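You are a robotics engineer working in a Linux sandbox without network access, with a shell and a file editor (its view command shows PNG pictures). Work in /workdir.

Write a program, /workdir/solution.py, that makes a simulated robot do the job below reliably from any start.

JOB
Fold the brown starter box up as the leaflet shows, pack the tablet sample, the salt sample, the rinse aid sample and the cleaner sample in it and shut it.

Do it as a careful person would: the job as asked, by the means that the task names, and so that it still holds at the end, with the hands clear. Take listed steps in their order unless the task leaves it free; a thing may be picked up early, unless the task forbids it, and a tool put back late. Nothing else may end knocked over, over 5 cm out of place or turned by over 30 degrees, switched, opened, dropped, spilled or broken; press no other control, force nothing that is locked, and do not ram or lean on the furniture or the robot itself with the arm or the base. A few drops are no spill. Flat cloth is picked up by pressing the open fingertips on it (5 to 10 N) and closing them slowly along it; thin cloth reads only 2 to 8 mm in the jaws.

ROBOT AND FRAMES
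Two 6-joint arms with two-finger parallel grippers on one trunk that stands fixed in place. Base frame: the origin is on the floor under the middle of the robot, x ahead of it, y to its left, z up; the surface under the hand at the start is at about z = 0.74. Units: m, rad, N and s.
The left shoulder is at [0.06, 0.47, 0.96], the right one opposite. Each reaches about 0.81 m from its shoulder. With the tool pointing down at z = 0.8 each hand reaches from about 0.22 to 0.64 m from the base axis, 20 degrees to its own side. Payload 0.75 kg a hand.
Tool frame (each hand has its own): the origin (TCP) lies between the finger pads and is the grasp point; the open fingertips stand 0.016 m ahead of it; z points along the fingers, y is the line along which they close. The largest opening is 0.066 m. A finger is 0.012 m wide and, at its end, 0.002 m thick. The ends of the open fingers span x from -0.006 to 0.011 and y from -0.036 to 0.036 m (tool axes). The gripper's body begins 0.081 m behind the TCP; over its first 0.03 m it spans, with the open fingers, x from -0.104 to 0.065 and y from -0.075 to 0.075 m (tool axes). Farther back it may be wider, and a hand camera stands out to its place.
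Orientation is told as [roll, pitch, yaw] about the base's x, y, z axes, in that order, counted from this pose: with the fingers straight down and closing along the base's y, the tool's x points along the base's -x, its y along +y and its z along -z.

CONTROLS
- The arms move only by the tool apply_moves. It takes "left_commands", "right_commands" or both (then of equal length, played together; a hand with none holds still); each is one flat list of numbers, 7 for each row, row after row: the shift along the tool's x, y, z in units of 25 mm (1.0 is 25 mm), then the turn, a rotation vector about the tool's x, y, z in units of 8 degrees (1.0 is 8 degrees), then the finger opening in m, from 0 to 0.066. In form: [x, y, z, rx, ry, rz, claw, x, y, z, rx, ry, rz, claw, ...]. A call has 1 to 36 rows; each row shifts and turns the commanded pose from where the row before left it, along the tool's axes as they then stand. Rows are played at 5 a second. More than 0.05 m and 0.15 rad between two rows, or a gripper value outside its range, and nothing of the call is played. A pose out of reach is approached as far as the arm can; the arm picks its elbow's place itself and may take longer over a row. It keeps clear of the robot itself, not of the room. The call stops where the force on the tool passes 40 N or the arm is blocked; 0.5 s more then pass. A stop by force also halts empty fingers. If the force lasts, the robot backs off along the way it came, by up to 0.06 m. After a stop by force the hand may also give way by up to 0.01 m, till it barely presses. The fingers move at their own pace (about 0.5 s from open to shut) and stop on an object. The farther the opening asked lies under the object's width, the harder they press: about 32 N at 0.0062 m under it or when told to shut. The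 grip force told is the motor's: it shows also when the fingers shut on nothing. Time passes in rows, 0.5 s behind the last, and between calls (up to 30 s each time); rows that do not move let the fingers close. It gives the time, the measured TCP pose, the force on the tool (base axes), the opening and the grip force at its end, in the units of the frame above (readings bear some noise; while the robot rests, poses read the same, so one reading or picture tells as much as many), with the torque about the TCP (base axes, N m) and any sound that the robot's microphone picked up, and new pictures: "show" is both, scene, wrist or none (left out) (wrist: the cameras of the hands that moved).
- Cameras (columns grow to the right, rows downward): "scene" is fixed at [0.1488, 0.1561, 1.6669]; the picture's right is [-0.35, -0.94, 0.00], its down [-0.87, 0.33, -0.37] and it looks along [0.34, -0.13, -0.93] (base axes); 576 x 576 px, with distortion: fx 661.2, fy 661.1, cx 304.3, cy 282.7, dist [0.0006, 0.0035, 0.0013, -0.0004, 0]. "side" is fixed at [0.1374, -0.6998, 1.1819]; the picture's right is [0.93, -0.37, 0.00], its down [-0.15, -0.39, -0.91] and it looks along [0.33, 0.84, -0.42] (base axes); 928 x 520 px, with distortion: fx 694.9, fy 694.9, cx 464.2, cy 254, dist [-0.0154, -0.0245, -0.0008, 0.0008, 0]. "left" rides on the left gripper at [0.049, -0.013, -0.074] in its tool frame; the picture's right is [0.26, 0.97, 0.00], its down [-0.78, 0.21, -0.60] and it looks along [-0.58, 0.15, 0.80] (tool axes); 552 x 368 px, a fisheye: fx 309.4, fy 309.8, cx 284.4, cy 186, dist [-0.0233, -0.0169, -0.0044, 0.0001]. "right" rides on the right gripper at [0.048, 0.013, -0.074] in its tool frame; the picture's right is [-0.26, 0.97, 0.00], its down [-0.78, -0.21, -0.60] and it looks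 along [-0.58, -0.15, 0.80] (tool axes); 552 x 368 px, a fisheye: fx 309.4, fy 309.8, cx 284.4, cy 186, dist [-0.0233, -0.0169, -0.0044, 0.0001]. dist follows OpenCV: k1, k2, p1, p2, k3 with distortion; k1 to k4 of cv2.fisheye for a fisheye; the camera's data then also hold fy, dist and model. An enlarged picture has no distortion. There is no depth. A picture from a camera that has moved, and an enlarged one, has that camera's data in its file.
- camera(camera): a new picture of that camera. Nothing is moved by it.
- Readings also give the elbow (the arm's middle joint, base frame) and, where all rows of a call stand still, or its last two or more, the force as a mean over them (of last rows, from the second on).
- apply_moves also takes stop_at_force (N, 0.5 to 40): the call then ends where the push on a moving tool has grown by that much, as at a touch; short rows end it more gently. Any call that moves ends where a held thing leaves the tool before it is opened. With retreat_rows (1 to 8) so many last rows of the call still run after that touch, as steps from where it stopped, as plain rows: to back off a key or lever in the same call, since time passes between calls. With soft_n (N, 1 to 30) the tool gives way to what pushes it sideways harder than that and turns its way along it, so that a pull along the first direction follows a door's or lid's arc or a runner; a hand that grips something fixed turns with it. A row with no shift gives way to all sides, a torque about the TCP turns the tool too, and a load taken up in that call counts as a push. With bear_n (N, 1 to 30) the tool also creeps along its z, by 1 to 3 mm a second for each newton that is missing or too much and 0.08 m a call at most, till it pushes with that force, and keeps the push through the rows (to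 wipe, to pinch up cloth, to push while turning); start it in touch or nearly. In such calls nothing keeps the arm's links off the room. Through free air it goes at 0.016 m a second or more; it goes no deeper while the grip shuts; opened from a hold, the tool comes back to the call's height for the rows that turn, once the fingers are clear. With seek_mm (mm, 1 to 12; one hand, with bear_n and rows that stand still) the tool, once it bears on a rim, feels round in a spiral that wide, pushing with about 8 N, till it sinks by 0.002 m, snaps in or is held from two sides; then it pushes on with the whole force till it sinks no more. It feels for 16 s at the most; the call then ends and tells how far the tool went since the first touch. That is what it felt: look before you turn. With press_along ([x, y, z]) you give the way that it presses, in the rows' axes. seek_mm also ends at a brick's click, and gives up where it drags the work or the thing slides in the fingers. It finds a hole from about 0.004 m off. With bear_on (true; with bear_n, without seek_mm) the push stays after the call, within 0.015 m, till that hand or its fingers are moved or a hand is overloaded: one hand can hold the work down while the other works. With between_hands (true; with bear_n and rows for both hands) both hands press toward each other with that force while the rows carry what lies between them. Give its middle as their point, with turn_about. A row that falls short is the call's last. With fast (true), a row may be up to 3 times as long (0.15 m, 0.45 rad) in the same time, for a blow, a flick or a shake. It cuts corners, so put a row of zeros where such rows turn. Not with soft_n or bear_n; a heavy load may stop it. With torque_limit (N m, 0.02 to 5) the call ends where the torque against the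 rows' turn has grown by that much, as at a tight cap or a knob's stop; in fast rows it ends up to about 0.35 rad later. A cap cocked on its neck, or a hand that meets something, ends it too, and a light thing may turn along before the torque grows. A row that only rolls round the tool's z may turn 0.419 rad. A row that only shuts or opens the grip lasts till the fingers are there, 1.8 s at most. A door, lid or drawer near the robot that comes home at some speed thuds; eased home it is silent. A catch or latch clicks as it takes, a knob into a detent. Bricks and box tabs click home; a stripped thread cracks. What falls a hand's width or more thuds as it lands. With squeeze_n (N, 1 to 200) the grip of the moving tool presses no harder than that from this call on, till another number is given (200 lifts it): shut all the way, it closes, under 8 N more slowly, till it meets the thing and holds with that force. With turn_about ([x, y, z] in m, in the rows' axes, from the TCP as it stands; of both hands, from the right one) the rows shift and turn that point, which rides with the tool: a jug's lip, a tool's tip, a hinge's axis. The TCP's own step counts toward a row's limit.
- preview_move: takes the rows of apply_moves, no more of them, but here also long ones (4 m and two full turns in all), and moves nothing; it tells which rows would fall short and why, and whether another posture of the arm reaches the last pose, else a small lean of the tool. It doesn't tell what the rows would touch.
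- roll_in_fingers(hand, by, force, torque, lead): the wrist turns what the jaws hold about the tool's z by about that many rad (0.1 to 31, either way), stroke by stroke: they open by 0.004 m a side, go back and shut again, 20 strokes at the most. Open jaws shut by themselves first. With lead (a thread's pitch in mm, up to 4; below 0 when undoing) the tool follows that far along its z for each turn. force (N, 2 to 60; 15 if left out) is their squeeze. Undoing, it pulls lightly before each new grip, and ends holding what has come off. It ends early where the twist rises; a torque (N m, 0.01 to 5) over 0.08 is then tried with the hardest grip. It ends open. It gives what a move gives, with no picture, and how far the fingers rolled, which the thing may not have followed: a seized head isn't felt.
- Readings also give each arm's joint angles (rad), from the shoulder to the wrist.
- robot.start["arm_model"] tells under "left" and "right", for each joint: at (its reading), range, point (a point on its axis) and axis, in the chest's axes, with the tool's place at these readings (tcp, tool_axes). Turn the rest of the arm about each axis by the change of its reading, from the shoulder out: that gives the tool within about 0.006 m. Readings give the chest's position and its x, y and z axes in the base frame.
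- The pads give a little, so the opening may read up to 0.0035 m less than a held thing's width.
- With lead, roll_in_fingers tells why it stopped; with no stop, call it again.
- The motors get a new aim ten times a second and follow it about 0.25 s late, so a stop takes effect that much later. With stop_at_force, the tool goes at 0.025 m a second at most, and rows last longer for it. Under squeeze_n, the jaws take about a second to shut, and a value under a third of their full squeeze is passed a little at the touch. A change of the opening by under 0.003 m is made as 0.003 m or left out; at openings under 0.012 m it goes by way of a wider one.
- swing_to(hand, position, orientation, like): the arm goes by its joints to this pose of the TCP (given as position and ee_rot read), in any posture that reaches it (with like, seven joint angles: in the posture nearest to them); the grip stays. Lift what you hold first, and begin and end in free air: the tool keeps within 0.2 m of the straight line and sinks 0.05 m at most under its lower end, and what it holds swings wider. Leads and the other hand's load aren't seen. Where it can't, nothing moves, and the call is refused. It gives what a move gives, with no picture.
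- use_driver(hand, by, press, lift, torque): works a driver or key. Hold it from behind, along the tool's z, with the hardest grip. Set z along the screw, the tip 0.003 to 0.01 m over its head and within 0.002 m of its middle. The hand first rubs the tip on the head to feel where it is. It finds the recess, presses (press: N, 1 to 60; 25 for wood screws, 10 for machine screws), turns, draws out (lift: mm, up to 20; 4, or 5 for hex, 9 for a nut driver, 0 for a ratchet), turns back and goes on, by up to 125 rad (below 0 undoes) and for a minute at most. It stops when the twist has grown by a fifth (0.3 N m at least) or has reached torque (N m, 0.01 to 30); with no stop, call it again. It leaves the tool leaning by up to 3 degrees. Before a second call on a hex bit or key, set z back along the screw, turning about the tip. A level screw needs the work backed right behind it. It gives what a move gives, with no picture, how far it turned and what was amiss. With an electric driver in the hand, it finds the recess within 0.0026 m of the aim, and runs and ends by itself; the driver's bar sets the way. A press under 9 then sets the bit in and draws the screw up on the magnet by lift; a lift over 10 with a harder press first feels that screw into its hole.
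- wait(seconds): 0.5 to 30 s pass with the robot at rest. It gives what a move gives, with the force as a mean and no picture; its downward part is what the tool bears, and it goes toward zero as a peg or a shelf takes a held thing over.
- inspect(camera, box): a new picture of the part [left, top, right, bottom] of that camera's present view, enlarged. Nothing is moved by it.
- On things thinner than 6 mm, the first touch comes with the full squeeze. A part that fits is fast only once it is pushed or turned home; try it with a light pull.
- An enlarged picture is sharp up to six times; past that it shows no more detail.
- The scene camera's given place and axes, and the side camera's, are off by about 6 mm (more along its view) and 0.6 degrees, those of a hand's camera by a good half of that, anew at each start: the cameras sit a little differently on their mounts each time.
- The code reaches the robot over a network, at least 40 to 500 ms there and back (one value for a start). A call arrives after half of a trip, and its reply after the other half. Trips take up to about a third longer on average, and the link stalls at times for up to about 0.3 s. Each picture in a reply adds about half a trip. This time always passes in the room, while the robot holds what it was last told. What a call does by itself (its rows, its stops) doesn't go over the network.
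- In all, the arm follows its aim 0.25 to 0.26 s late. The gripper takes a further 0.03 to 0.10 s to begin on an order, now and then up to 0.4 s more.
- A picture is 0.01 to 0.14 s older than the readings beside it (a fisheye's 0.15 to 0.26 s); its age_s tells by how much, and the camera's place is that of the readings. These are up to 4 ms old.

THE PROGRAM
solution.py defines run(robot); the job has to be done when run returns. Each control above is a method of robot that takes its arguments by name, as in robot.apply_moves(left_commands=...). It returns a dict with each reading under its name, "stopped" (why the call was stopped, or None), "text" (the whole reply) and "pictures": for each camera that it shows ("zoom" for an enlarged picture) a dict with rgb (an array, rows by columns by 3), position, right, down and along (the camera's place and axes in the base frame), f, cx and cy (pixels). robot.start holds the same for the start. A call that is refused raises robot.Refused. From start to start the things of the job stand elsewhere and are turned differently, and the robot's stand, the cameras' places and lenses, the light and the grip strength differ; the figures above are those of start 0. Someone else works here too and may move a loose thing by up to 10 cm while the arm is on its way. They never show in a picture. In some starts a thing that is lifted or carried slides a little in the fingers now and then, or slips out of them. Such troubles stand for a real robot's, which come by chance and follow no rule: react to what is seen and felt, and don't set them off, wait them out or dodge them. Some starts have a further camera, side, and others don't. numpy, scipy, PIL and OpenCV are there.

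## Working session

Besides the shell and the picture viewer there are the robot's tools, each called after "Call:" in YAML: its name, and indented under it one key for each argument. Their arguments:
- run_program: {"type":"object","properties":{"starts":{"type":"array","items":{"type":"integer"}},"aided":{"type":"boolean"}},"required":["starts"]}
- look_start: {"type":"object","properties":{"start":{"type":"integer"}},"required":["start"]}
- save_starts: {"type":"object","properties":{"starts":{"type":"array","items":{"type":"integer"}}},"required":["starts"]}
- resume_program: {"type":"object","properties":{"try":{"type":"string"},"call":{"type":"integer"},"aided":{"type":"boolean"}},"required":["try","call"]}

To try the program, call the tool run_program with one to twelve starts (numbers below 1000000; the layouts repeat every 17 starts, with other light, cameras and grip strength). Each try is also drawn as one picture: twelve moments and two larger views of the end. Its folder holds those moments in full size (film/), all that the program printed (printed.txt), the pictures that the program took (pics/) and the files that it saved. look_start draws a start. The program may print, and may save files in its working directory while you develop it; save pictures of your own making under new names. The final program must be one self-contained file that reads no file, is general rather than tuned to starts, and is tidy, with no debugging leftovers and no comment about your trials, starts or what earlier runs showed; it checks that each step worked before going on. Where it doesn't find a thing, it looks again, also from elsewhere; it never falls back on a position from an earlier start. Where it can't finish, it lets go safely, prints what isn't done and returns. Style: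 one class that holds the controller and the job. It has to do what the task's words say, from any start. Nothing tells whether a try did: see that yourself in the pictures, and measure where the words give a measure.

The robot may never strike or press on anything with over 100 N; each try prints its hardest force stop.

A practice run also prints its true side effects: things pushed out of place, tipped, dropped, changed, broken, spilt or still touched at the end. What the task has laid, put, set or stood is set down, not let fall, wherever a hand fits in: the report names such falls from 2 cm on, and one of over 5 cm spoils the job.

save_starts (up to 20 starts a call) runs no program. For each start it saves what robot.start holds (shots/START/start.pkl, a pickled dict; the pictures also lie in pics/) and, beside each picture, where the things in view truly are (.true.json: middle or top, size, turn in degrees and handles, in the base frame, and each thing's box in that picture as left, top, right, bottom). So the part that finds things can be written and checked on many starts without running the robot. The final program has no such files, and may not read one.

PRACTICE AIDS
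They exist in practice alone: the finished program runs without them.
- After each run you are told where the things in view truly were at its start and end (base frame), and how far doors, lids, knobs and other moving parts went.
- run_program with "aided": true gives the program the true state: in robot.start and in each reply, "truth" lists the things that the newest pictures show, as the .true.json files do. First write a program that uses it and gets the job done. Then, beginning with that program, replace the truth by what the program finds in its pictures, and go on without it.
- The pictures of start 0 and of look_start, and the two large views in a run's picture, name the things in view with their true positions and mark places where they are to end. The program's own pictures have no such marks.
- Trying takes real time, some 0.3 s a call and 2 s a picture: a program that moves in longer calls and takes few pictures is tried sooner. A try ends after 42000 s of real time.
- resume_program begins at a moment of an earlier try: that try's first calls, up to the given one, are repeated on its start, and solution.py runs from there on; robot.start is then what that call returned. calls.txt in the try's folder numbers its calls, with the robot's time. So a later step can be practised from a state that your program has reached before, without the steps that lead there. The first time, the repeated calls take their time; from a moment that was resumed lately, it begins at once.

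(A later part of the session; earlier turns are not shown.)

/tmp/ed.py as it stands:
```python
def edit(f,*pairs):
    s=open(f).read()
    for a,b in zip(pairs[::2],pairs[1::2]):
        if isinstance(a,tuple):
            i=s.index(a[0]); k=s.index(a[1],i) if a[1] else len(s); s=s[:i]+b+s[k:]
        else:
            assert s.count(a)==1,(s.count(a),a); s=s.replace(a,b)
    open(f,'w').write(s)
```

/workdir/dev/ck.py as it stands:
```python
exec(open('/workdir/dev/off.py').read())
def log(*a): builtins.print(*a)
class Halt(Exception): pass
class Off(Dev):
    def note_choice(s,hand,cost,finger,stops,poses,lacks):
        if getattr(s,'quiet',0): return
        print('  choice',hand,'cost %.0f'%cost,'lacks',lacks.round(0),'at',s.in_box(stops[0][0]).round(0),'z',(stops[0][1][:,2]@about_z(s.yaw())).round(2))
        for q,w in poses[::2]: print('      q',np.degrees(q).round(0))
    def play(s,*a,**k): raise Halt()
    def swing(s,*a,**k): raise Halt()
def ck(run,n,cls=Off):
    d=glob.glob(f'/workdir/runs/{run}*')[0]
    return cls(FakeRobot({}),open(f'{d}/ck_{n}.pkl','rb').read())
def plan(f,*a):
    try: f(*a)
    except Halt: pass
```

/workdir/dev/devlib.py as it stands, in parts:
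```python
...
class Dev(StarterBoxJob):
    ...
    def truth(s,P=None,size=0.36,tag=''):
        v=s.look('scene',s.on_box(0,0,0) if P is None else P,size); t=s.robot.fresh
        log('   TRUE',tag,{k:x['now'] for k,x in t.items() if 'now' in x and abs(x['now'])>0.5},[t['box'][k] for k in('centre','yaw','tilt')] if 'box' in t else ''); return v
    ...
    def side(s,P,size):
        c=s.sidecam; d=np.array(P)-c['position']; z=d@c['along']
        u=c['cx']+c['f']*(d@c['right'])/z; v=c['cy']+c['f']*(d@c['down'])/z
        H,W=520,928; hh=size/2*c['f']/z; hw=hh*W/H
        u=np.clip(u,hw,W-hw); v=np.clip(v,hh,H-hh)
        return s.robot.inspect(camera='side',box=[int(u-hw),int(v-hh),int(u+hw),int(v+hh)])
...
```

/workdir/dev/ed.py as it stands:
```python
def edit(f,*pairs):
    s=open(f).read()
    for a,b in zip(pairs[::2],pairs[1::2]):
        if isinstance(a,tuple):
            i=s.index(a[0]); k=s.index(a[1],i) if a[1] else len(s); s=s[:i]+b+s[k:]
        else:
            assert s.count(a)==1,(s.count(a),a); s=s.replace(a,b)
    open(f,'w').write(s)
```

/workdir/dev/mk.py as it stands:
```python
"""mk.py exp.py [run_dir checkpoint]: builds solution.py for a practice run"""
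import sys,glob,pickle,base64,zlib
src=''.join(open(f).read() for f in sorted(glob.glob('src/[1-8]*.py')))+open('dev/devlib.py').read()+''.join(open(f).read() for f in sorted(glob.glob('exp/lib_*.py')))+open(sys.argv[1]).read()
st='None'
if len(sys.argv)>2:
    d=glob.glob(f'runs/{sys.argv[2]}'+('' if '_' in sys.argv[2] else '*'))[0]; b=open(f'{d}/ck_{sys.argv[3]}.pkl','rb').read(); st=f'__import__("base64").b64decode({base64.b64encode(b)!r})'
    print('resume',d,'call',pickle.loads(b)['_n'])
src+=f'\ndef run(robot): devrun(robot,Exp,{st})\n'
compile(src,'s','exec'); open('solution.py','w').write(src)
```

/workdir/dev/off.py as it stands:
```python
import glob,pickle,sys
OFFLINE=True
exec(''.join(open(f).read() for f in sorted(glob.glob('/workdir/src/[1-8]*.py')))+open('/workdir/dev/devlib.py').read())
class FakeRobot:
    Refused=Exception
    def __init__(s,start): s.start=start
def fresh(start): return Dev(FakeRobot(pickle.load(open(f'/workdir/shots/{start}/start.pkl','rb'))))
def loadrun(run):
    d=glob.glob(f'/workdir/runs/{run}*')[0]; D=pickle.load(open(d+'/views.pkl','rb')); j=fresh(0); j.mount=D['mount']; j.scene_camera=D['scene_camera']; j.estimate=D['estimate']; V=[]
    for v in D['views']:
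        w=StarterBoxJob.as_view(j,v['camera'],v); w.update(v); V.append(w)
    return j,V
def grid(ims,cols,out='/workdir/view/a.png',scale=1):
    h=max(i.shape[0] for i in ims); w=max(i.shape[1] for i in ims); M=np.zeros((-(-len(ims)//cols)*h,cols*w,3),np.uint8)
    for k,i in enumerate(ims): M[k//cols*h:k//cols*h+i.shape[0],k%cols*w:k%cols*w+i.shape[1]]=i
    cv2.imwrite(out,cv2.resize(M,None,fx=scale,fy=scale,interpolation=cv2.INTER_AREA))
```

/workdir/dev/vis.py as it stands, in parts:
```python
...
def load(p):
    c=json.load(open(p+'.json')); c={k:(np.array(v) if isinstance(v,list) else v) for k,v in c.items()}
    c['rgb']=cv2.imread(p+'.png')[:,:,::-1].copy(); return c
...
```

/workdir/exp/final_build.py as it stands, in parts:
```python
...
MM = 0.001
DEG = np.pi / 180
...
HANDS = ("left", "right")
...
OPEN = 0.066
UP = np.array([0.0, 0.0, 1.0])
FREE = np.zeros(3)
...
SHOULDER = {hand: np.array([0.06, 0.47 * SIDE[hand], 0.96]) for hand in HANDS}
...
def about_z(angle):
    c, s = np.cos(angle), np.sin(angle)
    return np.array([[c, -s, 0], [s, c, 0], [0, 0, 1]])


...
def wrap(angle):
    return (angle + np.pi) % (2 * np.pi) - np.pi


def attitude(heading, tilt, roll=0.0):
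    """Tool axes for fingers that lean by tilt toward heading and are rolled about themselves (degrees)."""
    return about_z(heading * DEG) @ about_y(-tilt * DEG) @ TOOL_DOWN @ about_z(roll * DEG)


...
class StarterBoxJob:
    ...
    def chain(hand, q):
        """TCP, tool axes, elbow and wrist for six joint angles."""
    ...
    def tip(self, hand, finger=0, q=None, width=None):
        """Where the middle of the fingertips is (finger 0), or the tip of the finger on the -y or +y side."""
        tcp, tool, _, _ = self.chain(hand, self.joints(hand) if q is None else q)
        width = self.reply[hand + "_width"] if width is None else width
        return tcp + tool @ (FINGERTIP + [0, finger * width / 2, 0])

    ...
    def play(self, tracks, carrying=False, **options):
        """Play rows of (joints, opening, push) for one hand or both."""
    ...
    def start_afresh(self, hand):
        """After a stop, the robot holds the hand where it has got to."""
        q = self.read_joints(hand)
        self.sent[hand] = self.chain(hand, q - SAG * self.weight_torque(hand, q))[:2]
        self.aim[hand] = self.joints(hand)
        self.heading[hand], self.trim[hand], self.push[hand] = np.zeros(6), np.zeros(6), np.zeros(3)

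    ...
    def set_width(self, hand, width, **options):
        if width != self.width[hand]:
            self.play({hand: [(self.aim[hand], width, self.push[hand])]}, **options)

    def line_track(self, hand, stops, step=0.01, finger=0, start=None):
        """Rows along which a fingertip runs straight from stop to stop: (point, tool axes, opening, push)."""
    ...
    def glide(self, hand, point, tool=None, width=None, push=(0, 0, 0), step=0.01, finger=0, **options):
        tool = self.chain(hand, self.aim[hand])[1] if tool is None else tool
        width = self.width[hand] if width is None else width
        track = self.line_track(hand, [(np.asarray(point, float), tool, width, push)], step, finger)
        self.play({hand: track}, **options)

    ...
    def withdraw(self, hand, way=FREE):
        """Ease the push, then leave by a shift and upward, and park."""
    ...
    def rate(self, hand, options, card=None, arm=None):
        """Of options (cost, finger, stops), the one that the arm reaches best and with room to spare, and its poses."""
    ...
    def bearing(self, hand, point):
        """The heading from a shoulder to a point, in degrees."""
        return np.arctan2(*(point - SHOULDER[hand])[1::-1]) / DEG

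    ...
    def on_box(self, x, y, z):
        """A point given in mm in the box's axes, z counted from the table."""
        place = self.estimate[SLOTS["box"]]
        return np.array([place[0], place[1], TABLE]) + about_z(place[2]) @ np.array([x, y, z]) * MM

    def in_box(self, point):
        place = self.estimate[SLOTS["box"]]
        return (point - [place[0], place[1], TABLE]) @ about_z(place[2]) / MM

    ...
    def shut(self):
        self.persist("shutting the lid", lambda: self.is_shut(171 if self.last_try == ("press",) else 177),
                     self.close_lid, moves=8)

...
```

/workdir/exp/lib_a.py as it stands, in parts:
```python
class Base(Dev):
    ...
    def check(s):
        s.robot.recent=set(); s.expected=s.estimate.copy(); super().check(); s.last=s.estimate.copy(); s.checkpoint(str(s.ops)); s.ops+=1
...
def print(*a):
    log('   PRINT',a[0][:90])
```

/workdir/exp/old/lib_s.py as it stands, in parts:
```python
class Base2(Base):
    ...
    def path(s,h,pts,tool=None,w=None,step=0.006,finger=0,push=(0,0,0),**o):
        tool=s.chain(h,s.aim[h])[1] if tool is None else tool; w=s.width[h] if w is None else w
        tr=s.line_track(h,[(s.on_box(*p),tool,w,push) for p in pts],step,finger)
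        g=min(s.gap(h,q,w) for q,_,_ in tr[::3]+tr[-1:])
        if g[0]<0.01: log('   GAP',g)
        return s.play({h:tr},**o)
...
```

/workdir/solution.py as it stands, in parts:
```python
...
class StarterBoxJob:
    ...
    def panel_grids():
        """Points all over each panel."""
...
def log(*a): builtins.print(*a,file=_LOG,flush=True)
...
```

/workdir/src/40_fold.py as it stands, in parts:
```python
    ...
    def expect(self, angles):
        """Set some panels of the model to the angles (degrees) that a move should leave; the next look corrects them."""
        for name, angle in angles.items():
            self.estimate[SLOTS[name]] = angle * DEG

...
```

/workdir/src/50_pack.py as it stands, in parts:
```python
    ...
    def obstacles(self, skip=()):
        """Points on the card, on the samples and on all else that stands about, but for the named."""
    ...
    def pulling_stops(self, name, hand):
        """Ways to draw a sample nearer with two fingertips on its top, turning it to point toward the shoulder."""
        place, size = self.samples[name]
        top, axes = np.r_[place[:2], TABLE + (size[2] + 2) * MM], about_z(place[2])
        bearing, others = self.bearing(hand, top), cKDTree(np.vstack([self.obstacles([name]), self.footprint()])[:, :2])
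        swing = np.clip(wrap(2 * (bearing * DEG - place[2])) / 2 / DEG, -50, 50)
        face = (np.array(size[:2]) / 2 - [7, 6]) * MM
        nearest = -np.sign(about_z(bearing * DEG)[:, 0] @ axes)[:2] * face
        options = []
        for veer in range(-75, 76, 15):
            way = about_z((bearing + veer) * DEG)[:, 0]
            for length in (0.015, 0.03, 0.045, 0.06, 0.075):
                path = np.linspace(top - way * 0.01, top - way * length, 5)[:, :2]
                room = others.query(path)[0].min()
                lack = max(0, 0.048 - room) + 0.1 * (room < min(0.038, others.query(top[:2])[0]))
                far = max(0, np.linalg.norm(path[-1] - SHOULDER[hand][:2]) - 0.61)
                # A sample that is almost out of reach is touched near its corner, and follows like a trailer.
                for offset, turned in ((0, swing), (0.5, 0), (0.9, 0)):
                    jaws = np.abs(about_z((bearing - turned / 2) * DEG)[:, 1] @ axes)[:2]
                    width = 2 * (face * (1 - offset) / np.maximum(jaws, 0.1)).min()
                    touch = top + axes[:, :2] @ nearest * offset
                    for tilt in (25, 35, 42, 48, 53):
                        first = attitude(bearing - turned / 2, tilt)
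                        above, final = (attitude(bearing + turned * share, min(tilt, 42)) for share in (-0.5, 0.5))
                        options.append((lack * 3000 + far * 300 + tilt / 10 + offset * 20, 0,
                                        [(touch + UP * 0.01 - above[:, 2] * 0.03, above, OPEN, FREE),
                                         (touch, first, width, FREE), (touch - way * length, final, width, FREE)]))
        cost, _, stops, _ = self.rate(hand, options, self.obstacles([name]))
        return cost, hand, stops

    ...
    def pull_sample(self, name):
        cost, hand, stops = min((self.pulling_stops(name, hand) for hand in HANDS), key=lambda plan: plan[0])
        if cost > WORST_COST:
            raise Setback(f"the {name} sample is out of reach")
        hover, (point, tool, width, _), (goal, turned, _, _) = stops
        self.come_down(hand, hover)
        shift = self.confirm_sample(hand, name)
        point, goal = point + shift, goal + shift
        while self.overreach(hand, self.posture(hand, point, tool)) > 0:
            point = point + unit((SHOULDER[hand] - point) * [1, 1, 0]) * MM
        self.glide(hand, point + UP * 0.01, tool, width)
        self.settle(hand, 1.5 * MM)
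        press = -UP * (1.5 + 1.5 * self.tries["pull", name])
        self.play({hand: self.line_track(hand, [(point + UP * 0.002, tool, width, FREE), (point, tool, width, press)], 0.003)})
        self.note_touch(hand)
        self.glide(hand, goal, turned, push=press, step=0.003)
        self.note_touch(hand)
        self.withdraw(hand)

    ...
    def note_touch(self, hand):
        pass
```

```bash
cd /workdir; sed -n '/^3[0-9] /,$p' runs/119_start1011/log.txt | cut -c1-210; echo; sed -n '/^3[3-9] /,$p' runs/119_start1012/log.txt | cut -c1-210;  echo; grep -h pull_sample runs/119_start101[3-9]/log.txt runs/119_start1029/log.txt | sed 's/ *|.*seen/ seen/' | cut -c1-130
```

```text
30 c991 t1839 pull_sample rinse aid | l40 r18 seen 0.94 [0, -1, 3] z20/22 F[-8, -9, 9] z20/9 F[-3, -1, -4] =>     
31 c1007 t1866 pull_sample rinse aid | l40 r18 seen 0.94 [0, -1, 2] z20/21 F[-6, -8, 8] z20/9 F[-5, -2, -1] =>     
32 c1020 t1891 pull_sample rinse aid | l40 r19 seen 0.94 [0, -2, 1] z20/21 F[-7, -9, 12] z20/3 F[-2, -1, -3] =>     
33 c1033 t1916 pull_sample rinse aid | l40 r18 seen 0.95 [0, -1, 3] z20/21 F[-7, -8, 15] z20/3 F[0, 2, -1] =>     
34 c1047 t1942 pull_sample rinse aid | l40 r20[0, 0, 1, 0] seen 0.94 [-1, -1, 3] z20/21 F[-7, -9, 14] z20/4 F[5, 4, -4] =>  @394,37,-181 d[3, -17, -1]  
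35 c1063 t1969 pull_sample rinse aid | l20 l42 r26 seen 0.94 [-1, -2, 2] z20/19 F[6, 6, 12] z20/20 F[10, 9, 6] =>     
36 c1085 t2007 pack rinse aid | seen 0.98 [0, -1, 1] =>     
37 c1106 t2047 pack cleaner | seen 0.96 [0, -1, 0] =>     
38 c1119 t2073 pull_sample tablet | l22[0, 0, 5, 0] l46[0, 0, 15, 0] seen 0.96 [0, -2, 2] z20/21 F[-11, -10, 9] z20/8 F[3, 2, -8] =>     
39 c1134 t2100 pull_sample tablet | l22[0, 0, 5, 0] l46[0, 0, 15, 0] seen 0.96 [0, -2, 2] z20/22 F[-5, -4, 8] z20/7 F[7, 4, -8] =>     
40 c1152 t2131 pull_sample tablet | l22[0, 0, 5, 0] l46[0, 0, 15, 0] seen 0.96 [-1, -2, 2] z20/21 F[-10, -7, 13] z20/3 F[10, 5, -8] =>     
41 c1168 t2159 pull_sample tablet | l22[0, 0, 5, 0] l46[0, 0, 15, 0] seen 0.96 [-1, -2, 1] z20/21 F[-9, -6, 14] z20/3 F[10, 6, -9] =>     
42 c1185 t2188 pull_sample tablet | l22[0, 0, 5, 0] l46[0, 0, 15, 0] r15 seen 0.96 [-1, -2, 1] z20/21 F[-8, -7, 14] z20/3 F[10, 5, -6] =>     
43 c1260 t2308 pull_sample tablet | l22[0, 0, 5, 0] l46[0, 0, 15, 0] r16 seen 0.97 [-1, -2, 2] z20/21 F[-7, -7, 17] z20/3 F[5, 4, -5] =>     
   PRINT packing the tablet sample: the tablet sample is no longer where it was
44 c1278 t2334 pack tablet | seen 0.54 [11, 2, -8] =>     
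   PRINT packing the tablet sample: the tablet sample is no longer where it was
45 c1294 t2359 pack tablet | seen 0.56 [2, 3, 32] =>     
   PRINT packing the tablet sample: the tablet sample is no longer where it was
46 c1312 t2386 pack tablet | r15 seen 0.58 [-4, 4, 33] =>     
   PRINT packing the tablet sample: the tablet sample is no longer where it was
47 c1329 t2412 pack tablet | seen 0.54 [12, 2, -4] =>     
   PRINT packing the tablet sample: the tablet sample is no longer where it was
48 c1347 t2439 pack tablet | seen 0.57 [1, 3, 31] =>     
   PRINT packing the tablet sample: the tablet sample is no longer where it was
49 c1363 t2464 pack tablet | seen 0.55 [2, 3, 31] =>     
   PRINT packing the tablet sample: the tablet sample is no longer where it was
50 c1380 t2490 pack tablet | seen 0.00 None =>     
   PRINT packing the tablet sample: the tablet sample was missed
51 c1401 t2525 pack tablet | r15 seen 0.57 [6, 3, 3] =>     
52 c1418 t2558 pack salt | seen 0.98 [1, 1, 0] =>     
UNFINISHED

33 c1116 t2126 pull_sample cleaner | seen 0.96 [5, 6, 0] z20/24 F[-10, -4, 10] z20/24 F[12, 5, -2] =>     
34 c1136 t2165 pack cleaner | seen 0.97 [6, 4, 0] =>     
   PRINT packing the tablet sample: the tablet sample is no longer where it was
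35 c1149 t2183 pack tablet | seen 0.00 None =>     
36 c1162 t2207 pull_sample tablet | l61 l58 l58 r30[0, 0, 8, 0] l59 l22 seen 0.91 [-8, 4, 2] z20/18 F[-2, 0, 5] z20/18 F[12, -4, -5] =>     
37 c1180 t2246 pack tablet | seen 0.94 [-3, 4, -2] =>     
38 c1193 t2270 pull_sample salt | r29[0, 0, 3, 0] seen 0.88 [-6, 1, -4] z20/19 F[-11, 8, 7] z20/19 F[11, -6, -4] =>     
39 c1213 t2308 pack salt | seen 0.95 [0, 1, -1] =>     
  choice left cost 0 lacks [0. 0. 0. 0.] at [-84. 170.  17.] z [-0.18 -0.17 -0.97] q [-48.  33. 102. -20.  46.  56.]
  choice right cost 23 lacks [0. 0. 0. 0.] at [31. -5. 24.] z [-0.06  0.64 -0.77] q [  37.   42.   93.   61.   38. -105.]
     [-84. 165.  36.] lag [ 0. -2.  3.] x [-0.1  0.2  2. ] w2 F [  0  -4 -12] q [-50  32  98 -15  52  47] {}
     [-84. 156.  53.] lag [-0. -1. -0.] x [-0.  -0.1  1.7] w2 F [-7  9 -3] q [-52  33  93 -10  59  40] {'lid': 2}
     [-84. 144.  68.] lag [-1. -2.  0.] x [ 0.2 -0.6  1.4] w2 F [-6 10 -3] q [-55  34  87  -7  66  34] {'lid': 3}
     [-84. 130.  81.] lag [-1. -2. -1.] x [ 0.3 -1.2  0.9] w2 F [-10  15  -1] q [-57  37  79  -3  73  28] {'lid': 4}
     [-84. 114.  90.] lag [-2. -2. -2.] x [ 0.4 -1.7 -0.4] w2 F [-9 16 -1] q [-59  41  70  -1  80  24] {'lid': 4, 'back': 50}
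     [-84.  96.  96.] lag [-2. -1. -3.] x [ 0.2 -1.4 -1.4] w2 F [-8 20  1] q [-61  46  59   2  89  20] {'lid': 6, 'back': 60}
     [-84.  77.  99.] lag [-3. -1. -3.] x [ 0.  -0.9 -1.8] w2 F [-8 22  1] q [-63  54  45   4  99  18] {'lid': 6, 'back': 70}
     [-84.  96.  96.] lag [-2.  0. -2.] x [-0.3  0.4 -0.8] w2 F [ 11 -20  -2] q [-61  46  59   2  89  20] {'lid': 9, 'back': 58}
     [-84. 114.  90.] lag [-2.  0. -1.] x [-0.3  0.3 -0.9] w2 F [ 11 -17  -2] q [-59  41  70  -1  80  24] {'lid': 8, 'back': 49}
40 c1267 t2389 raise_back | r23 held lid6 back70 held lid8 back49 => back29    
41 c1328 t2516 shut_lid | held back90 lid62 top back90 lid62 rear+90 rear-90 top back90 lid62 rear+90 rear-90 held back87 lid92 => back88 lid102 flap86 rear+89 wing+92 side-93 rear-89 wing-92   a0.60/0.82 ERR l
DONE

30 c1004 t1877 pull_sample cleaner seen 0.97 [6, 5, -1] z20/24 F[-15, -4, 9] z20/12 F[14, 7, -10] =>     
31 c1018 t1904 pull_sample cleaner seen 0.98 [5, 4, 0] z20/24 F[-12, -2, 13] z20/23 F[8, 4, 1] =>     
35 c1078 t2018 pull_sample salt seen 0.93 [-3, 4, 1] z20/17 F[0, 0, 5] z20/17 F[15, -8, -5] =>     
29 c998 t1917 pull_sample rinse aid seen 0.94 [-1, -1, 2] z20/19 F[-11, -10, 7] z20/20 F[12, 8, -5] =>     
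33 c1069 t2052 pull_sample salt seen 0.96 [1, 0, 1] z20/20 F[2, -1, 6] z20/21 F[10, -9, -3] =>     
30 c1003 t1984 pull_sample cleaner seen 0.95 [1, -1, 2] z20/21 F[-10, 7, 8] z20/21 F[11, -9, -3] =>     
31 c1006 t1753 pull_sample cleaner seen 0.94 [0, -1, -1] z20/20 F[-11, -4, 6] z20/21 F[5, 4, -3] =>     
36 c1109 t1928 pull_sample salt seen 0.95 [1, 0, 2] z20/21 F[-15, 6, 10] z20/21 F[12, -8, -3] =>     
32 c1076 t1848 pull_sample salt seen 0.98 [2, 3, 1] z20/22 F[1, 1, 6] z20/22 F[14, 9, -1] =>     
33 c1077 t1829 pull_sample cleaner seen 0.96 [6, 5, 0] z20/24 F[-18, -8, 10] z20/23 F[12, 7, -2] =>     
36 c1131 t1922 pull_sample salt seen 0.90 [-2, 3, 0] z20/19 F[-4, 2, 11] z20/20 F[9, -5, -2] =>     
```

```bash
cd /workdir && export OMP_NUM_THREADS=1; for d in runs/11[0-9]_*; do [ -f $d/log.txt ] && echo -n "$(basename $d):$(grep -o 'pull_sample [a-z]*' $d/log.txt | cut -c13-15 | uniq -c | tr -d ' ' | tr '\n' ',') "; done; echo; cat > dev/t_pull.py <<'EOF'
exec(open('/workdir/dev/ck.py').read())
for run,n,name in(('119_start1011',30,'rinse aid'),('119_start1011',34,'rinse aid'),('119_start1011',38,'tablet'),('119_start1013',29,'cleaner'),('119_start1013',30,'cleaner'),('119_start1014',28,'rinse aid'),('119_start1012',32,'cleaner')):
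    j=ck(run,n); j.quiet=1
    place,size=j.samples[name]
    cost,hand,stops=min((j.pulling_stops(name,h) for h in HANDS),key=lambda p:p[0])
    def loc(p): return ((p[:2]-place[:2])@about_z(place[2])[:2,:2]/MM).round(0)
    print(run,n,name,hand,'r%.3f'%np.linalg.norm(place[:2]-SHOULDER[hand][:2]),'rel yaw %.0f'%(wrap(2*(place[2]-j.bearing(hand,np.r_[place[:2],0])*DEG))/2/DEG),'cost %.0f'%cost,[(loc(p).tolist(),round(w*1e3),round(np.degrees(np.arccos(-t[2,2]))),round(np.degrees(np.arctan2(t[1,2],t[0,2])))) for p,t,w,_ in stops[1:]])
EOF
python3 dev/t_pull.py
```

```text
110_start1:1rin,1cle,1sal, 110_start11:1rin,1sal, 110_start13: 110_start14:1cle, 110_start15:14cle, 110_start2:1cle,1tab, 110_start3:1rin,1sal, 110_start5:14tab, 110_start6:1tab, 110_start8:1rin,1tab, 111_start5:1sal, 112_start15:1sal, 113_start15: 114_start15: 115_start17:1sal, 115_start21:1cle,1sal, 115_start22:1sal, 115_start24: 115_start26: 115_start27: 115_start29:1cle, 115_start31:1cle, 115_start32:1sal, 115_start33:1sal, 116_start35:1rin, 116_start36:1tab, 116_start37:1rin,1sal, 116_start40:1tab, 116_start42:1rin,1tab, 116_start43:1cle,1sal, 116_start44:6cle, 116_start45:1rin,1sal, 116_start47: 116_start48:1cle, 117_start44:6cle, 119_start1011:6rin,6tab, 119_start1012:1cle,1tab,1sal, 119_start1013:2cle,1sal, 119_start1014:1rin,1sal, 119_start1015:1cle, 119_start1016: 119_start1017:1cle, 119_start1018:1sal, 119_start1019:1sal, 119_start1029:1cle,1sal, 
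119_start1011 30 rinse aid right r0.705 rel yaw -61 cost 18 [([0.0, 0.0], 25, 48, 15), ([18.0, 73.0], 25, 42, 65)]
119_start1011 34 rinse aid right r0.707 rel yaw -61 cost 26 [([13.0, 5.0], 21, 35, 40), ([48.0, 71.0], 21, 35, 40)]
119_start1011 38 tablet right r0.701 rel yaw -60 cost 14 [([0.0, 0.0], 34, 48, 4), ([53.0, 53.0], 34, 42, 54)]
119_start1013 29 cleaner right r0.706 rel yaw 35 cost 14 [([0.0, 0.0], 25, 48, 36), ([-48.0, 57.0], 25, 42, 1)]
119_start1013 30 cleaner right r0.706 rel yaw 34 cost 15 [([0.0, 0.0], 25, 48, 36), ([-49.0, 57.0], 25, 42, 2)]
119_start1014 28 rinse aid right r0.666 rel yaw -69 cost 4 [([0.0, 0.0], 28, 35, 12), ([35.0, 49.0], 28, 35, 62)]
119_start1012 32 cleaner right r0.694 rel yaw 77 cost 10 [([0.0, 0.0], 39, 42, 52), ([-17.0, 73.0], 39, 42, 2)]
```

```bash
cd /workdir && export OMP_NUM_THREADS=1; cat dev/off.py | head -30; sed -n '/def pulling_stops/,/def confirm_sample/p' runs/116_start42/solution.py | tail -14; cat > dev/t_pull2.py <<'EOF'
import glob,re,pickle,sys,numpy as np
for d in sorted(glob.glob('/workdir/runs/11[0569]_*')):
    L=[l for l in open(d+'/log.txt') if 'pull_sample' in l]
    if not L: continue
    src=open(d+'/solution.py').read().split('import pickle, builtins')[0]; G={}; exec(src,G)
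    for l in L:
        m=re.match(r'\s*(\d+) c\d+ t\d+ pull_sample (.*?) \|',l); n,name=int(m[1]),m[2]
        try:
            j=G['StarterBoxJob'].__new__(G['StarterBoxJob']); j.__dict__.update(pickle.load(open(f'{d}/ck_{n-1}.pkl','rb'))); j.grids=j.panel_grids()
            k=pickle.load(open(f'{d}/ck_{n}.pkl','rb'))
            place,size=j.samples[name]
            cost,hand,stops=min((j.pulling_stops(name,h) for h in G['HANDS']),key=lambda p:p[0])
            t=stops[1][1]
            print(d[14:],n,name[:3],'r%.3f'%np.linalg.norm(place[:2]-G['SHOULDER'][hand][:2]),'tilt',round(np.degrees(np.arccos(-t[2,2]))),'w%.0f'%(stops[1][2]*1e3),'planned %.0f moved %.0f'%(np.linalg.norm(stops[2][0]-stops[1][0])*1e3,np.linalg.norm(k['samples'][name][0][:2]-place[:2])*1e3))
        except Exception as e: pass
EOF
python3 dev/t_pull2.py | grep -v "110_start15\|110_start5 " | sort -k6,6n -t' ' | awk '{print}' | column -c 200
```

```text
import glob,pickle,sys
OFFLINE=True
exec(''.join(open(f).read() for f in sorted(glob.glob('/workdir/src/[1-8]*.py')))+open('/workdir/dev/devlib.py').read())
class FakeRobot:
    Refused=Exception
    def __init__(s,start): s.start=start
def fresh(start): return Dev(FakeRobot(pickle.load(open(f'/workdir/shots/{start}/start.pkl','rb'))))
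def loadrun(run):
    d=glob.glob(f'/workdir/runs/{run}*')[0]; D=pickle.load(open(d+'/views.pkl','rb')); j=fresh(0); j.mount=D['mount']; j.scene_camera=D['scene_camera']; j.estimate=D['estimate']; V=[]
    for v in D['views']:
        w=StarterBoxJob.as_view(j,v['camera'],v); w.update(v); V.append(w)
    return j,V
def grid(ims,cols,out='/workdir/view/a.png',scale=1):
    h=max(i.shape[0] for i in ims); w=max(i.shape[1] for i in ims); M=np.zeros((-(-len(ims)//cols)*h,cols*w,3),np.uint8)
    for k,i in enumerate(ims): M[k//cols*h:k//cols*h+i.shape[0],k%cols*w:k%cols*w+i.shape[1]]=i
    cv2.imwrite(out,cv2.resize(M,None,fx=scale,fy=scale,interpolation=cv2.INTER_AREA))
                # A sample that is almost out of reach is touched near its corner, and follows like a trailer.
                for offset, turned in ((0, swing), (0.5, 0), (0.9, 0)):
                    jaws = np.abs(about_z((bearing - turned / 2) * DEG)[:, 1] @ axes)[:2]
                    width = 2 * (face * (1 - offset) / np.maximum(jaws, 0.1)).min()
                    touch = top + axes[:, :2] @ nearest * offset
                    for tilt in (25, 35, 42, 48):
                        first, final = (attitude(bearing + turned * share, tilt) for share in (-0.5, 0.5))
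                        options.append((lack * 3000 + far * 300 + tilt / 10 + offset * 20, 0,
                                        [(touch + UP * 0.01 - first[:, 2] * 0.025, first, OPEN, FREE),
                                         (touch, first, width, FREE), (touch - way * length, final, width, FREE)]))
        cost, _, stops, _ = self.rate(hand, options, self.obstacles([name]))
        return cost, hand, stops

    def confirm_sample(self, hand, name):bash: column: command not found
```

```bash
cd /workdir && export OMP_NUM_THREADS=1; python3 dev/t_pull2.py | grep -v "110_start15\|110_start5 " | sort -k6,6n -t' ' | sed 's/_start/_/; s/planned /p/; s/moved /m/; s/tilt /t/' | paste - - -
```

```text
119_1013 35 sal r0.654 t25 w34 p75 m75	115_21 34 sal r0.662 t35 w33 p75 m72	115_22 31 sal r0.672 t35 w38 p75 m76
115_29 29 cle r0.697 t35 w24 p75 m74	115_31 31 cle r0.664 t35 w36 p75 m76	115_33 32 sal r0.695 t35 w28 p75 m74
116_36 29 tab r0.687 t35 w28 p75 m72	116_40 31 tab r0.656 t35 w43 p60 m62	116_42 30 rin r0.696 t35 w23 p60 m66
116_45 28 rin r0.666 t35 w28 p60 m72	116_45 32 sal r0.692 t35 w31 p75 m73	116_48 28 cle r0.664 t35 w36 p75 m74
119_1011 35 rin r0.707 t35 w21 p75 m77	119_1014 29 rin r0.666 t35 w28 p60 m58	119_1014 33 sal r0.689 t35 w31 p75 m74
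119_1015 30 cle r0.697 t35 w24 p75 m75	119_1017 31 cle r0.664 t35 w36 p75 m75	119_1019 32 sal r0.696 t35 w28 p75 m71
115_17 36 sal r0.688 t42 w33 p75 m78	115_21 31 cle r0.699 t42 w29 p75 m76	115_32 34 sal r0.697 t42 w37 p75 m72
116_35 30 rin r0.699 t42 w25 p75 m78	116_37 30 rin r0.692 t42 w22 p75 m77	116_37 34 sal r0.693 t42 w32 p75 m77
116_42 33 tab r0.701 t42 w34 p75 m74	116_43 29 cle r0.694 t42 w38 p75 m79	116_43 32 sal r0.686 t42 w36 p75 m70
116_44 34 cle r0.707 t42 w25 p75 m62	119_1011 30 rin r0.697 t42 w25 p75 m11	119_1012 33 cle r0.694 t42 w39 p75 m75
119_1012 36 tab r0.712 t42 w29 p75 m72	119_1012 38 sal r0.687 t42 w36 p75 m76	119_1018 36 sal r0.697 t42 w36 p75 m77
119_1029 33 cle r0.693 t42 w39 p75 m75	119_1029 36 sal r0.686 t42 w36 p75 m75	116_44 35 cle r0.765 t48 w3 p75 m0
116_44 36 cle r0.765 t48 w3 p75 m0	116_44 37 cle r0.765 t48 w3 p75 m0	116_44 38 cle r0.765 t48 w3 p75 m0
116_44 39 cle r0.765 t48 w3 p75 m0	119_1011 31 rin r0.705 t48 w25 p75 m0	119_1011 32 rin r0.705 t48 w25 p75 m0
119_1011 33 rin r0.705 t48 w25 p75 m1	119_1011 34 rin r0.706 t48 w25 p75 m1	119_1011 38 tab r0.701 t48 w34 p75 m0
119_1011 39 tab r0.701 t48 w34 p75 m1	119_1011 40 tab r0.701 t48 w34 p75 m1	119_1011 41 tab r0.702 t48 w33 p75 m2
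119_1011 42 tab r0.703 t48 w33 p75 m4	119_1011 43 tab r0.705 t48 w33 p75 m32	119_1013 30 cle r0.706 t48 w25 p75 m0
119_1013 31 cle r0.706 t48 w25 p75 m56		
```

```bash
cd /workdir && export OMP_NUM_THREADS=1; cat > dev/t_moves.py <<'EOF'
import glob,re,pickle,numpy as np
S={'l':np.array([.06,.47]),'r':np.array([.06,-.47])}
R=lambda p:min(np.linalg.norm(p[:2]-s) for s in S.values())
runs=0; rs={}
for d in sorted(glob.glob('/workdir/runs/11[0569]_*')):
    ops={}
    for l in open(d+'/log.txt'):
        m=re.match(r'\s*(\d+) c\d+ t\d+ (.*?) \|(.*)',l)
        if m: ops[int(m[1])]=(m[2],m[3])
    last=None; runs+=1
    for n in sorted(ops):
        k=pickle.load(open(f'{d}/ck_{n}.pkl','rb')); T={x:np.array(v['centre']) for x,v in k['_T'].items() if x.endswith('sample')}
        if n==1: rs[int(d.split('start')[1])%17]=sorted(round(R(p),3) for p in T.values())
        if last:
            for x in T:
                if x in last and np.linalg.norm(T[x]-last[x])>0.02 and (x[:3] not in ops[n][0].split(' ',1)[-1] or 'None' in ops[n][1] or re.search(r'seen 0\.[0-5]',ops[n][1])):
                    print(d[14:],n,ops[n][0],'|',x,'moved %.0f'%(np.linalg.norm(T[x]-last[x])*1e3),'r %.3f -> %.3f'%(R(last[x]),R(T[x])),T[x].round(3))
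        last=T
print(runs); print({k:v[-2:] for k,v in sorted(rs.items())})
EOF
python3 dev/t_moves.py | cut -c1-1200; grep -n "wait" runs/118_start1012/calls.txt | awk -F: '{print $2}' | awk '$2>2040 && $2<2200' | tr '\n' ';'; awk '$2>2085 && $2<2170' runs/118_start1012/calls.txt | awk '{printf "%s:%s:%s ", $1,$2,substr($4,1,3)}'
```

```text
110_start11 3 drag | tablet sample moved 23 r 0.586 -> 0.592 [0.547 0.134 0.749]
110_start11 3 drag | salt sample moved 38 r 0.668 -> 0.694 [0.588 0.02  0.749]
110_start11 3 drag | cleaner sample moved 31 r 0.561 -> 0.589 [ 0.586 -0.204  0.749]
110_start14 5 drag | rinse aid sample moved 24 r 0.535 -> 0.551 [ 0.55  -0.217  0.749]
110_start14 38 shut_lid | tablet sample moved 69 r 0.540 -> 0.494 [0.43  0.142 0.752]
110_start14 38 shut_lid | salt sample moved 72 r 0.499 -> 0.452 [0.375 0.146 0.752]
110_start14 38 shut_lid | rinse aid sample moved 63 r 0.582 -> 0.538 [0.436 0.085 0.752]
110_start14 38 shut_lid | cleaner sample moved 68 r 0.542 -> 0.491 [0.367 0.087 0.752]
110_start2 4 drag | rinse aid sample moved 36 r 0.636 -> 0.664 [0.591 0.072 0.749]
110_start6 6 drag | cleaner sample moved 26 r 0.579 -> 0.600 [ 0.582 -0.174  0.749]
110_start8 5 drag | salt sample moved 28 r 0.540 -> 0.564 [0.553 0.197 0.749]
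115_start17 4 drag | cleaner sample moved 26 r 0.573 -> 0.596 [ 0.57  -0.161  0.749]
115_start31 5 drag | rinse aid sample moved 28 r 0.535 -> 0.555 [ 0.554 -0.217  0.749]
115_start32 29 pack rinse aid | rinse aid sample moved 70 r 0.667 -> 0.599 [ 0.556 -0.134  0.749]
116_start36 3 drag | rinse aid sample moved 26 r 0.636 -> 0.651 [0.58  0.078 0.749]
116_start40 5 drag | cleaner sample moved 27 r 0.579 -> 0.601 [ 0.583 -0.174  0.749]
116_start42 5 drag | salt sample moved 25 r 0.540 -> 0.561 [0.55  0.196 0.749]
116_start44 34 pull_sample cleaner | cleaner sample moved 62 r 0.704 -> 0.761 [ 0.776 -0.211  0.749]
116_start45 3 drag | tablet sample moved 31 r 0.586 -> 0.602 [0.558 0.131 0.749]
116_start45 3 drag | salt sample moved 40 r 0.668 -> 0.697 [0.59  0.018 0.749]
116_start45 3 drag | cleaner sample moved 31 r 0.561 -> 0.589 [ 0.586 -0.204  0.749]
116_start48 10 drag | rinse aid sample moved 31 r 0.533 -> 0.551 [ 0.555 -0.229  0.749]
119_start1011 5 drag | salt sample moved 27 r 0.540 -> 0.564 [0.552 0.195 0.749]
119_start1012 35 pack tablet | tablet sample moved 71 r 0.648 -> 0.715 [0.728 0.214 0.749]
119_start1013 33 pack tablet | tablet sample moved 55 r 0.634 -> 0.580 [0.6   0.257 0.749]
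119_start1014 4 drag | tablet sample moved 27 r 0.586 -> 0.598 [0.553 0.131 0.749]
119_start1014 4 drag | salt sample moved 37 r 0.668 -> 0.694 [0.587 0.018 0.749]
119_start1014 4 drag | cleaner sample moved 32 r 0.561 -> 0.590 [ 0.587 -0.204  0.749]
119_start1017 2 drag | rinse aid sample moved 22 r 0.522 -> 0.536 [ 0.532 -0.215  0.749]
119_start1017 11 drag | rinse aid sample moved 24 r 0.536 -> 0.548 [ 0.552 -0.229  0.749]
40
{0: [np.float64(0.679), np.float64(0.694)], 1: [np.float64(0.663), np.float64(0.694)], 2: [np.float64(0.682), np.float64(0.683)], 3: [np.float64(0.687), np.float64(0.692)], 4: [np.float64(0.662), np.float64(0.698)], 5: [np.float64(0.656), np.float64(0.662)], 6: [np.float64(0.653), np.float64(0.654)], 7: [np.float64(0.638), np.float64(0.645)], 8: [np.float64(0.699), np.float64(0.703)], 9: [np.float64(0.691), np.float64(0.692)], 10: [np.float64(0.688), np.float64(0.704)], 11: [np.float64(0.668), np.float64(0.672)], 12: [np.float64(0.68), np.float64(0.699)], 13: [np.float64(0.624), np.float64(0.665)], 14: [np.float64(0.648), np.float64(0.669)], 15: [np.float64(0.684), np.float64(0.697)], 16: [np.float64(0.687), np.float64(0.691)]}
1068 2043.5 s wait;1102 2108.7 s wait;1116 2130.3 s wait;1122 2140.6 s wait;1091:2086.9:app 1092:2087.9:app 1093:2089.3:app 1094:2092.5:app 1095:2094.1:app 1096:2095.7:app 1097:2097.4:app 1098:2099.1:app 1099:2100.7:app 1100:2102.3:app 1101:2103.9:app 1102:2108.7:wai 1103:2110.3:app 1104:2111.9:app 1105:2113.2:app 1106:2115.8:app 1107:2118.1:swi 1108:2121.1:app 1109:2123.3:swi 1110:2123.6:ins 1111:2124.2:ins 1112:2124.9:ins 1113:2125.6:ins 1114:2127.1:app 1115:2129.0:swi 1116:2130.3:wai 1117:2130.6:cam 1118:2133.2:app 1119:2135.1:swi 1120:2137.3:app 1121:2139.3:swi 1122:2140.6:wai 1123:2140.8:cam 1124:2143.4:app 1125:2145.4:swi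 1126:2158.4:ins 1127:2159.1:ins 1128:2159.7:ins 1129:2160.4:ins 1130:2161.1:cam 1131:2167.4:app 1132:2169.4:swi 
```

```bash
cd /workdir && python3 - <<'EOF'
import sys
sys.path.insert(0,'dev')
from ed import edit
edit('src/50_pack.py', ('''                    for tilt in (25, 35, 42, 48, 53):''', '''        cost, _, stops, _ = self.rate(hand, options, self.obstacles([name]))
        return cost, hand, stops

    def confirm_sample'''), '''                    for tilt in (25, 30, 35, 39):
                        first, final = (attitude(bearing + turned * share, tilt) for share in (-0.5, 0.5))
                        options.append((lack * 3000 + far * 300 + tilt / 10 + max(0, tilt - 35) + offset * 15, 0,
                                        [(touch + UP * 0.01 - first[:, 2] * 0.03, first, OPEN, FREE),
                                         (touch, first, width, FREE), (touch - way * length, final, width, FREE)]))
''', '''turning it to point toward the shoulder."""
''', '''turning it to point toward the shoulder.

        The fingers stay steep: their tips grip, but their backs would slide."""
''', ('''        press = -UP * (1.5 + 1.5 * self.tries["pull", name])''', '''        self.note_touch(hand)
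        self.glide(hand, goal'''), '''        press = -UP * 4
        self.play({hand: self.line_track(hand, [(point + UP * 0.002, tool, width, FREE), (point, tool, width, press)], 0.003)})
''')
EOF
cat > exp/r1.py <<'EOF'
class Exp(Base):
    def main(s):
        s.reply=s.robot.start; s.op='?'
        for h in HANDS:
            s.start_afresh(h); log(h,s.in_box(s.tip(h)).round(0),'w',s.reply[h+'_width'],s.reply[h+'_grip_force'],s.reply[h+'_contact_force'])
        s.truth(None,.5); s.robot.camera(camera='left'); s.robot.camera(camera='right')
        log({k:v['centre'] for k,v in s.robot.fresh.items() if 'sample' in k})
        if 'side' in s.robot.start['pictures'] or s.sidecam: s.side(s.on_box(0,60,40),.3)
        s.width={'left':0.0,'right':0.012}
        s.set_width('left',0.04); s.withdraw('left',-s.chain('left',s.aim['left'])[1][:,2]*0.04); s.withdraw('right')
        s.expect({'back':28,'lid':4}); s.doubtful=['back','lid']; s.check()
        s.shut(); log('DONE')
EOF
python3 dev/mk.py exp/r1.py 119_start1012 39
```

```text
resume runs/119_start1012 call 1213
```

Call:
resume_program:
  try: "118_start1012"
  call: 1102
  aided: true

```text
start 1012: the program ran to its end; ended at 3092 s after 485 calls; force stops 2, the hardest at 45 N; side effects: inlet strainer was pushed out of place; picture: runs/120_start1012/film.png
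truly, at the start (base frame, m): brown starter box middle [0.445, 0.059, 0.741], turned 27.0 degrees; tablet sample middle [0.657, 0.218, 0.749], turned 3.0 degrees; brown starter box inside top [0.444, 0.061, 0.743], turned 27.0 degrees; salt sample middle [0.657, 0.123, 0.749], turned 34.0 degrees; rinse aid sample middle [0.592, -0.12, 0.749], turned -135.0 degrees; cleaner sample middle [0.677, -0.156, 0.749], turned -76.0 degrees; brown starter box left lid wing middle [0.268, 0.179, 0.741], turned to 0.0 degrees (shut 90.0, open 0.0); brown starter box lid middle [0.362, 0.223, 0.741], turned to -0.0 degrees (shut 90.0, open 0.0); brown starter box left back ear middle [0.301, 0.092, 0.741], turned to 0.0 degrees (shut 90.0, open 0.0); brown starter box back wall middle [0.402, 0.144, 0.741], turned to -0.0 degrees (shut 90.0, open 0.0); brown starter box lid flap middle [0.325, 0.299, 0.741], turned to 0.0 degrees (shut 90.0, open 0.0); brown starter box left side middle [0.343, 0.008, 0.741], turned to 0.0 degrees (shut 90.0, open 0.0); brown starter box right lid wing middle [0.454, 0.272, 0.741], turned to 0.0 degrees (shut 90.0, open 0.0); brass hose adapter middle [0.408, 0.362, 0.759], turned -90.0 degrees; brown starter box right back ear middle [0.504, 0.194, 0.741], turned to 0.0 degrees (shut 90.0, open 0.0); brown starter box right side middle [0.547, 0.111, 0.741], turned to 0.0 degrees (shut 90.0, open 0.0)
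truly, at the end (base frame, m): brown starter box middle [0.32, -0.041, 0.105], turned -76.0 degrees; tablet sample middle [0.384, 0.491, 0.749], turned 80.0 degrees; brown starter box inside top [0.321, -0.041, 0.102], turned -76.0 degrees; salt sample middle [0.409, 0.415, 0.757], turned -57.0 degrees; rinse aid sample middle [0.298, 0.435, 0.749], turned -5.0 degrees; cleaner sample middle [0.377, 0.392, 0.749], turned 124.0 degrees; brass hose adapter middle [0.41, 0.36, 0.759], turned -90.0 degrees; green flow restrictor middle [0.427, 0.485, 0.746], turned -88.0 degrees; yellow strainer middle [0.456, 0.445, 0.75], turned 69.0 degrees; bamboo tray middle [0.473, -0.413, 0.751], turned -90.0 degrees; orange coil middle [0.496, 0.461, 0.755], turned -95.0 degrees; blue coil middle [0.496, 0.379, 0.755], turned -83.0 degrees; inlet valve body middle [0.502, 0.59, 0.765], turned -90.0 degrees; black yoke middle [0.583, 0.42, 0.75], turned -86.0 degrees; steel plunger middle [0.483, 0.738, 0.765], turned -90.0 degrees; green soap bar middle [0.678, -0.403, 0.754], turned -82.0 degrees
truly, parts that move: brown starter box left lid wing turns from 90 (shut) to 0 (open) degrees: 0 at the start, 0 to 157.3 on the way, 91.4 at the end; brown starter box lid turns from 90 (shut) to 0 (open) degrees: -0 at the start, -0.8 to 93.3 on the way, 64.6 at the end; brown starter box left back ear turns from 90 (shut) to 0 (open) degrees: 0 at the start, -65.6 to 138.3 on the way, 85.6 at the end; brown starter box back wall turns from 90 (shut) to 0 (open) degrees: -0 at the start, -1.6 to 91 on the way, 43.6 at the end; brown starter box lid flap turns from 90 (shut) to 0 (open) degrees: 0 at the start, 0 to 118.3 on the way, 67.2 at the end; brown starter box left side turns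 from 90 (shut) to 0 (open) degrees: 0 at the start, 0 to 156.7 on the way, 89.4 at the end; brown starter box right lid wing turns from 90 (shut) to 0 (open) degrees: 0 at the start, 0 to 171.4 on the way, 100.7 at the end; brown starter box right back ear turns from 90 (shut) to 0 (open) degrees: 0 at the start, -67.6 to 139.9 on the way, 85.6 at the end
EXC
```

```bash
cd /workdir && cut -c1-230 runs/120_start1012/log.txt | head -90; ls runs/120_start1012/pics | grep png | sort -n | head -30 | tr '\n' ' '
```

```text
left [-85.  78.  98.] w 0.0024 7.4 [-6.3, 14.5, -3.5]
right [ 36. -31.  21.] w 0.0132 0.0 [0.5, -0.6, 14.8]
   TRUE  {'wing-': 91.8, 'inner': 99.2, 'top': 79.7, 'ear+': 89.6, 'front': 89.5, 'side+': 89.6, 'rear-': 85.5, 'lid': 31.5, 'ear-': 89.9, 'rear+': 86.5} [[0.389, -0.057, 0.742], 2.0, 1]
{'tablet sample': [0.357, -0.076, 0.752], 'salt sample': [0.42, -0.076, 0.752], 'rinse aid sample': [0.357, -0.023, 0.753], 'cleaner sample': [0.417, -0.022, 0.753]}
   TEXT call 1219 left hand out of reach, : row 5 (row 5: the arm would meet the other arm; short by 0.011 m and 0.0 rad)
39 c1235 t2142 ? |  => back15 lid23 @387,-54,1 d[2, 0, 2]  
  choice left cost 1 lacks [0. 0. 0. 0.] at [-85. 147.  59.] z [-0.11  0.04 -0.99] q [-56.  34.  89.  -4.  63.  30.]
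  choice right cost 25 lacks [0. 0. 0. 0.] at [ 30. -34.  21.] z [ 0.  0. -1.] q [47. 48. 70.  0. 62. 15.]
     [-85. 139.  68.] lag [ 1. -2.  1.] x [ 0.3 -0.5  0.6] w2 F [-7 10 -3] q [-57  35  84  -3  68  27] {'lid': 15}
     [-85. 130.  77.] lag [-0. -2.  1.] x [ 0.4 -0.9  0.9] w2 F [-8 12 -2] q [-58  37  79  -1  72  25] {'lid': 15}
     [-85. 121.  84.] lag [-0. -1.  1.] x [ 0.5 -1.1  1.2] w2 F [-7 12 -2] q [-60  39  74   0  77  23] {'lid': 18}
     [-85. 110.  89.] lag [-1. -1.  0.] x [ 0.5 -1.4  1.3] w2 F [-9 16 -4] q [-61  42  68   1  82  21] {'lid': 19}
     [-85.  99.  94.] lag [-0. -1.  0.] x [ 0.5 -1.4  1.3] w2 F [-10  18  -3] q [-62  46  60   3  88  19] {'lid': 21}
     [-85.  87.  97.] lag [-1. -1.  0.] x [ 0.5 -1.5  1.2] w2 F [-9 21 -4] q [-63  50  52   4  94  18] {'lid': 21}
     [-85.  75.  98.] lag [-1. -3.  0.] x [ 0.6 -1.8  0.8] w2 F [-11  25  -5] q [-64  56  41   5 101  17] {'lid': 21}
   TEXT call 1269 left hand out of reach, : row 1 (row 1: the arm would meet the other arm; short by 0.01 m and 0.035 rad)
     [-85.  87.  97.] lag [-0. 10. -1.] x [-0.4  0.9 -0. ] w2 F [-8 17 -3] q [-64  55  43   5  99  17] {'lid': 21}
   TEXT call 1271 left hand out of reach, : row 1 (row 1: the arm would meet the other arm; short by 0.007 m and 0.017 rad)
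     [-85.  99.  94.] lag [-0. 22. -4.] x [-0.4  0.9 -0.1] w2 F [-7 16 -3] q [-64  55  43   5  99  17] {'lid': 21}
   TEXT call 1275 left hand out of reach, : row 3 (row 3: the arm would meet the other arm; short by 0.006 m and 0.017 rad)
   PRINT shutting the lid: it found no way there; nothing moved
40 c1292 t2234 raise_back | r25 held lid21 held lid21 => back23 lid19 flap55    
   STOP call 1332 stopped (left hand): the force on the tool passed its limit at 45 N (the re
   PRINT shutting the lid: stopped (left hand): the force on the tool passed its limit at 45 N (the
   STOP call 1335 stopped (left hand): the force on the tool passed its limit at 40 N (the re
   TEXT call 1344 heard: thud, thud
41 c1352 t2358 shut_lid | held lid63 back91 top top84 inner95 flap51 lid62 back91 rear+100 rear-99 top flap51 lid62 back91 rear+100 rear-99 top84 wing-92 inner95 held back90 lid90 => back78 lid59 flap86 rear+89 wing+92 rear-89 win
   TEXT call 1358 right hand out of reach, : row 1 (row 1: the arm would meet the robot's body; short by 0.007 m and 0.017 rad)
   TEXT call 1359 right hand out of reach, : row 5 (row 5: the arm would meet the robot's body; short by 0.004 m and 0.017 rad)
42 c1409 t2483 shut_lid | l29[0, 13, 0, 0] r30[0, 13, 0, 0] held  top  top  held  => back51 lid66   a0.82/0.17 ERR  [-129, -83, 76]
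43 c1466 t2605 shut_lid | l29[0, 13, 0, 0] r30[0, 13, 0, 0] held  top  top  held  =>    a0.82/0.18 ERR  [-129, -82, 76]
44 c1524 t2724 shut_lid | l29[0, 13, 0, 0] r30[0, 13, 0, 0] held  top  top  held  =>    a0.82/0.18 ERR  [-129, -83, 76]
   TEXT call 1529 right hand out of reach, : row 1 (row 1: the arm would meet the robot's body; short by 0.006 m and 0.017 rad)
   TEXT call 1530 right hand out of reach, : row 4 (row 4: the arm would meet the robot's body; short by 0.004 m and 0.017 rad)
45 c1580 t2844 shut_lid | l29[0, 13, 0, 0] r30[0, 13, 0, 0] held  top  top  held  =>    a0.82/0.17 ERR  [-129, -84, 76]
46 c1639 t2967 shut_lid | l29[0, 13, 0, 0] r30[0, 13, 0, 0] held  top  top  held  =>    a0.82/0.18 ERR  [-129, -83, 76]
   TEXT call 1644 right hand out of reach, : row 1 (row 1: the arm would meet the robot's body; short by 0.005 m and 0.017 rad)
   TEXT call 1645 right hand out of reach, : row 5 (row 5: the arm would meet the robot's body; short by 0.004 m and 0.017 rad)
47 c1697 t3092 shut_lid | l29[0, 13, 0, 0] r30[0, 13, 0, 0] held  top  top  held  =>    a0.83/0.17 ERR  [-129, -82, 76]
UNFINISHED
1175_zoom.png 1176_left.png 1177_right.png 1178_zoom.png 1184_zoom.png 1188_left.png 1194_right.png 1197_zoom.png 1198_zoom.png 1199_zoom.png 1200_zoom.png 1201_scene.png 1215_zoom.png 1217_zoom.png 1219_zoom.png 1221_zoom.png 1223_zoom.png 1225_zoom.png 1227_zoom.png 1228_zoom.png 1231_zoom.png 1233_zoom.png 1234_zoom.png 1244_zoom.png 1248_left.png 1253_right.png 1276_zoom.png 1278_zoom.png 1281_zoom.png 1292_zoom.png 
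```

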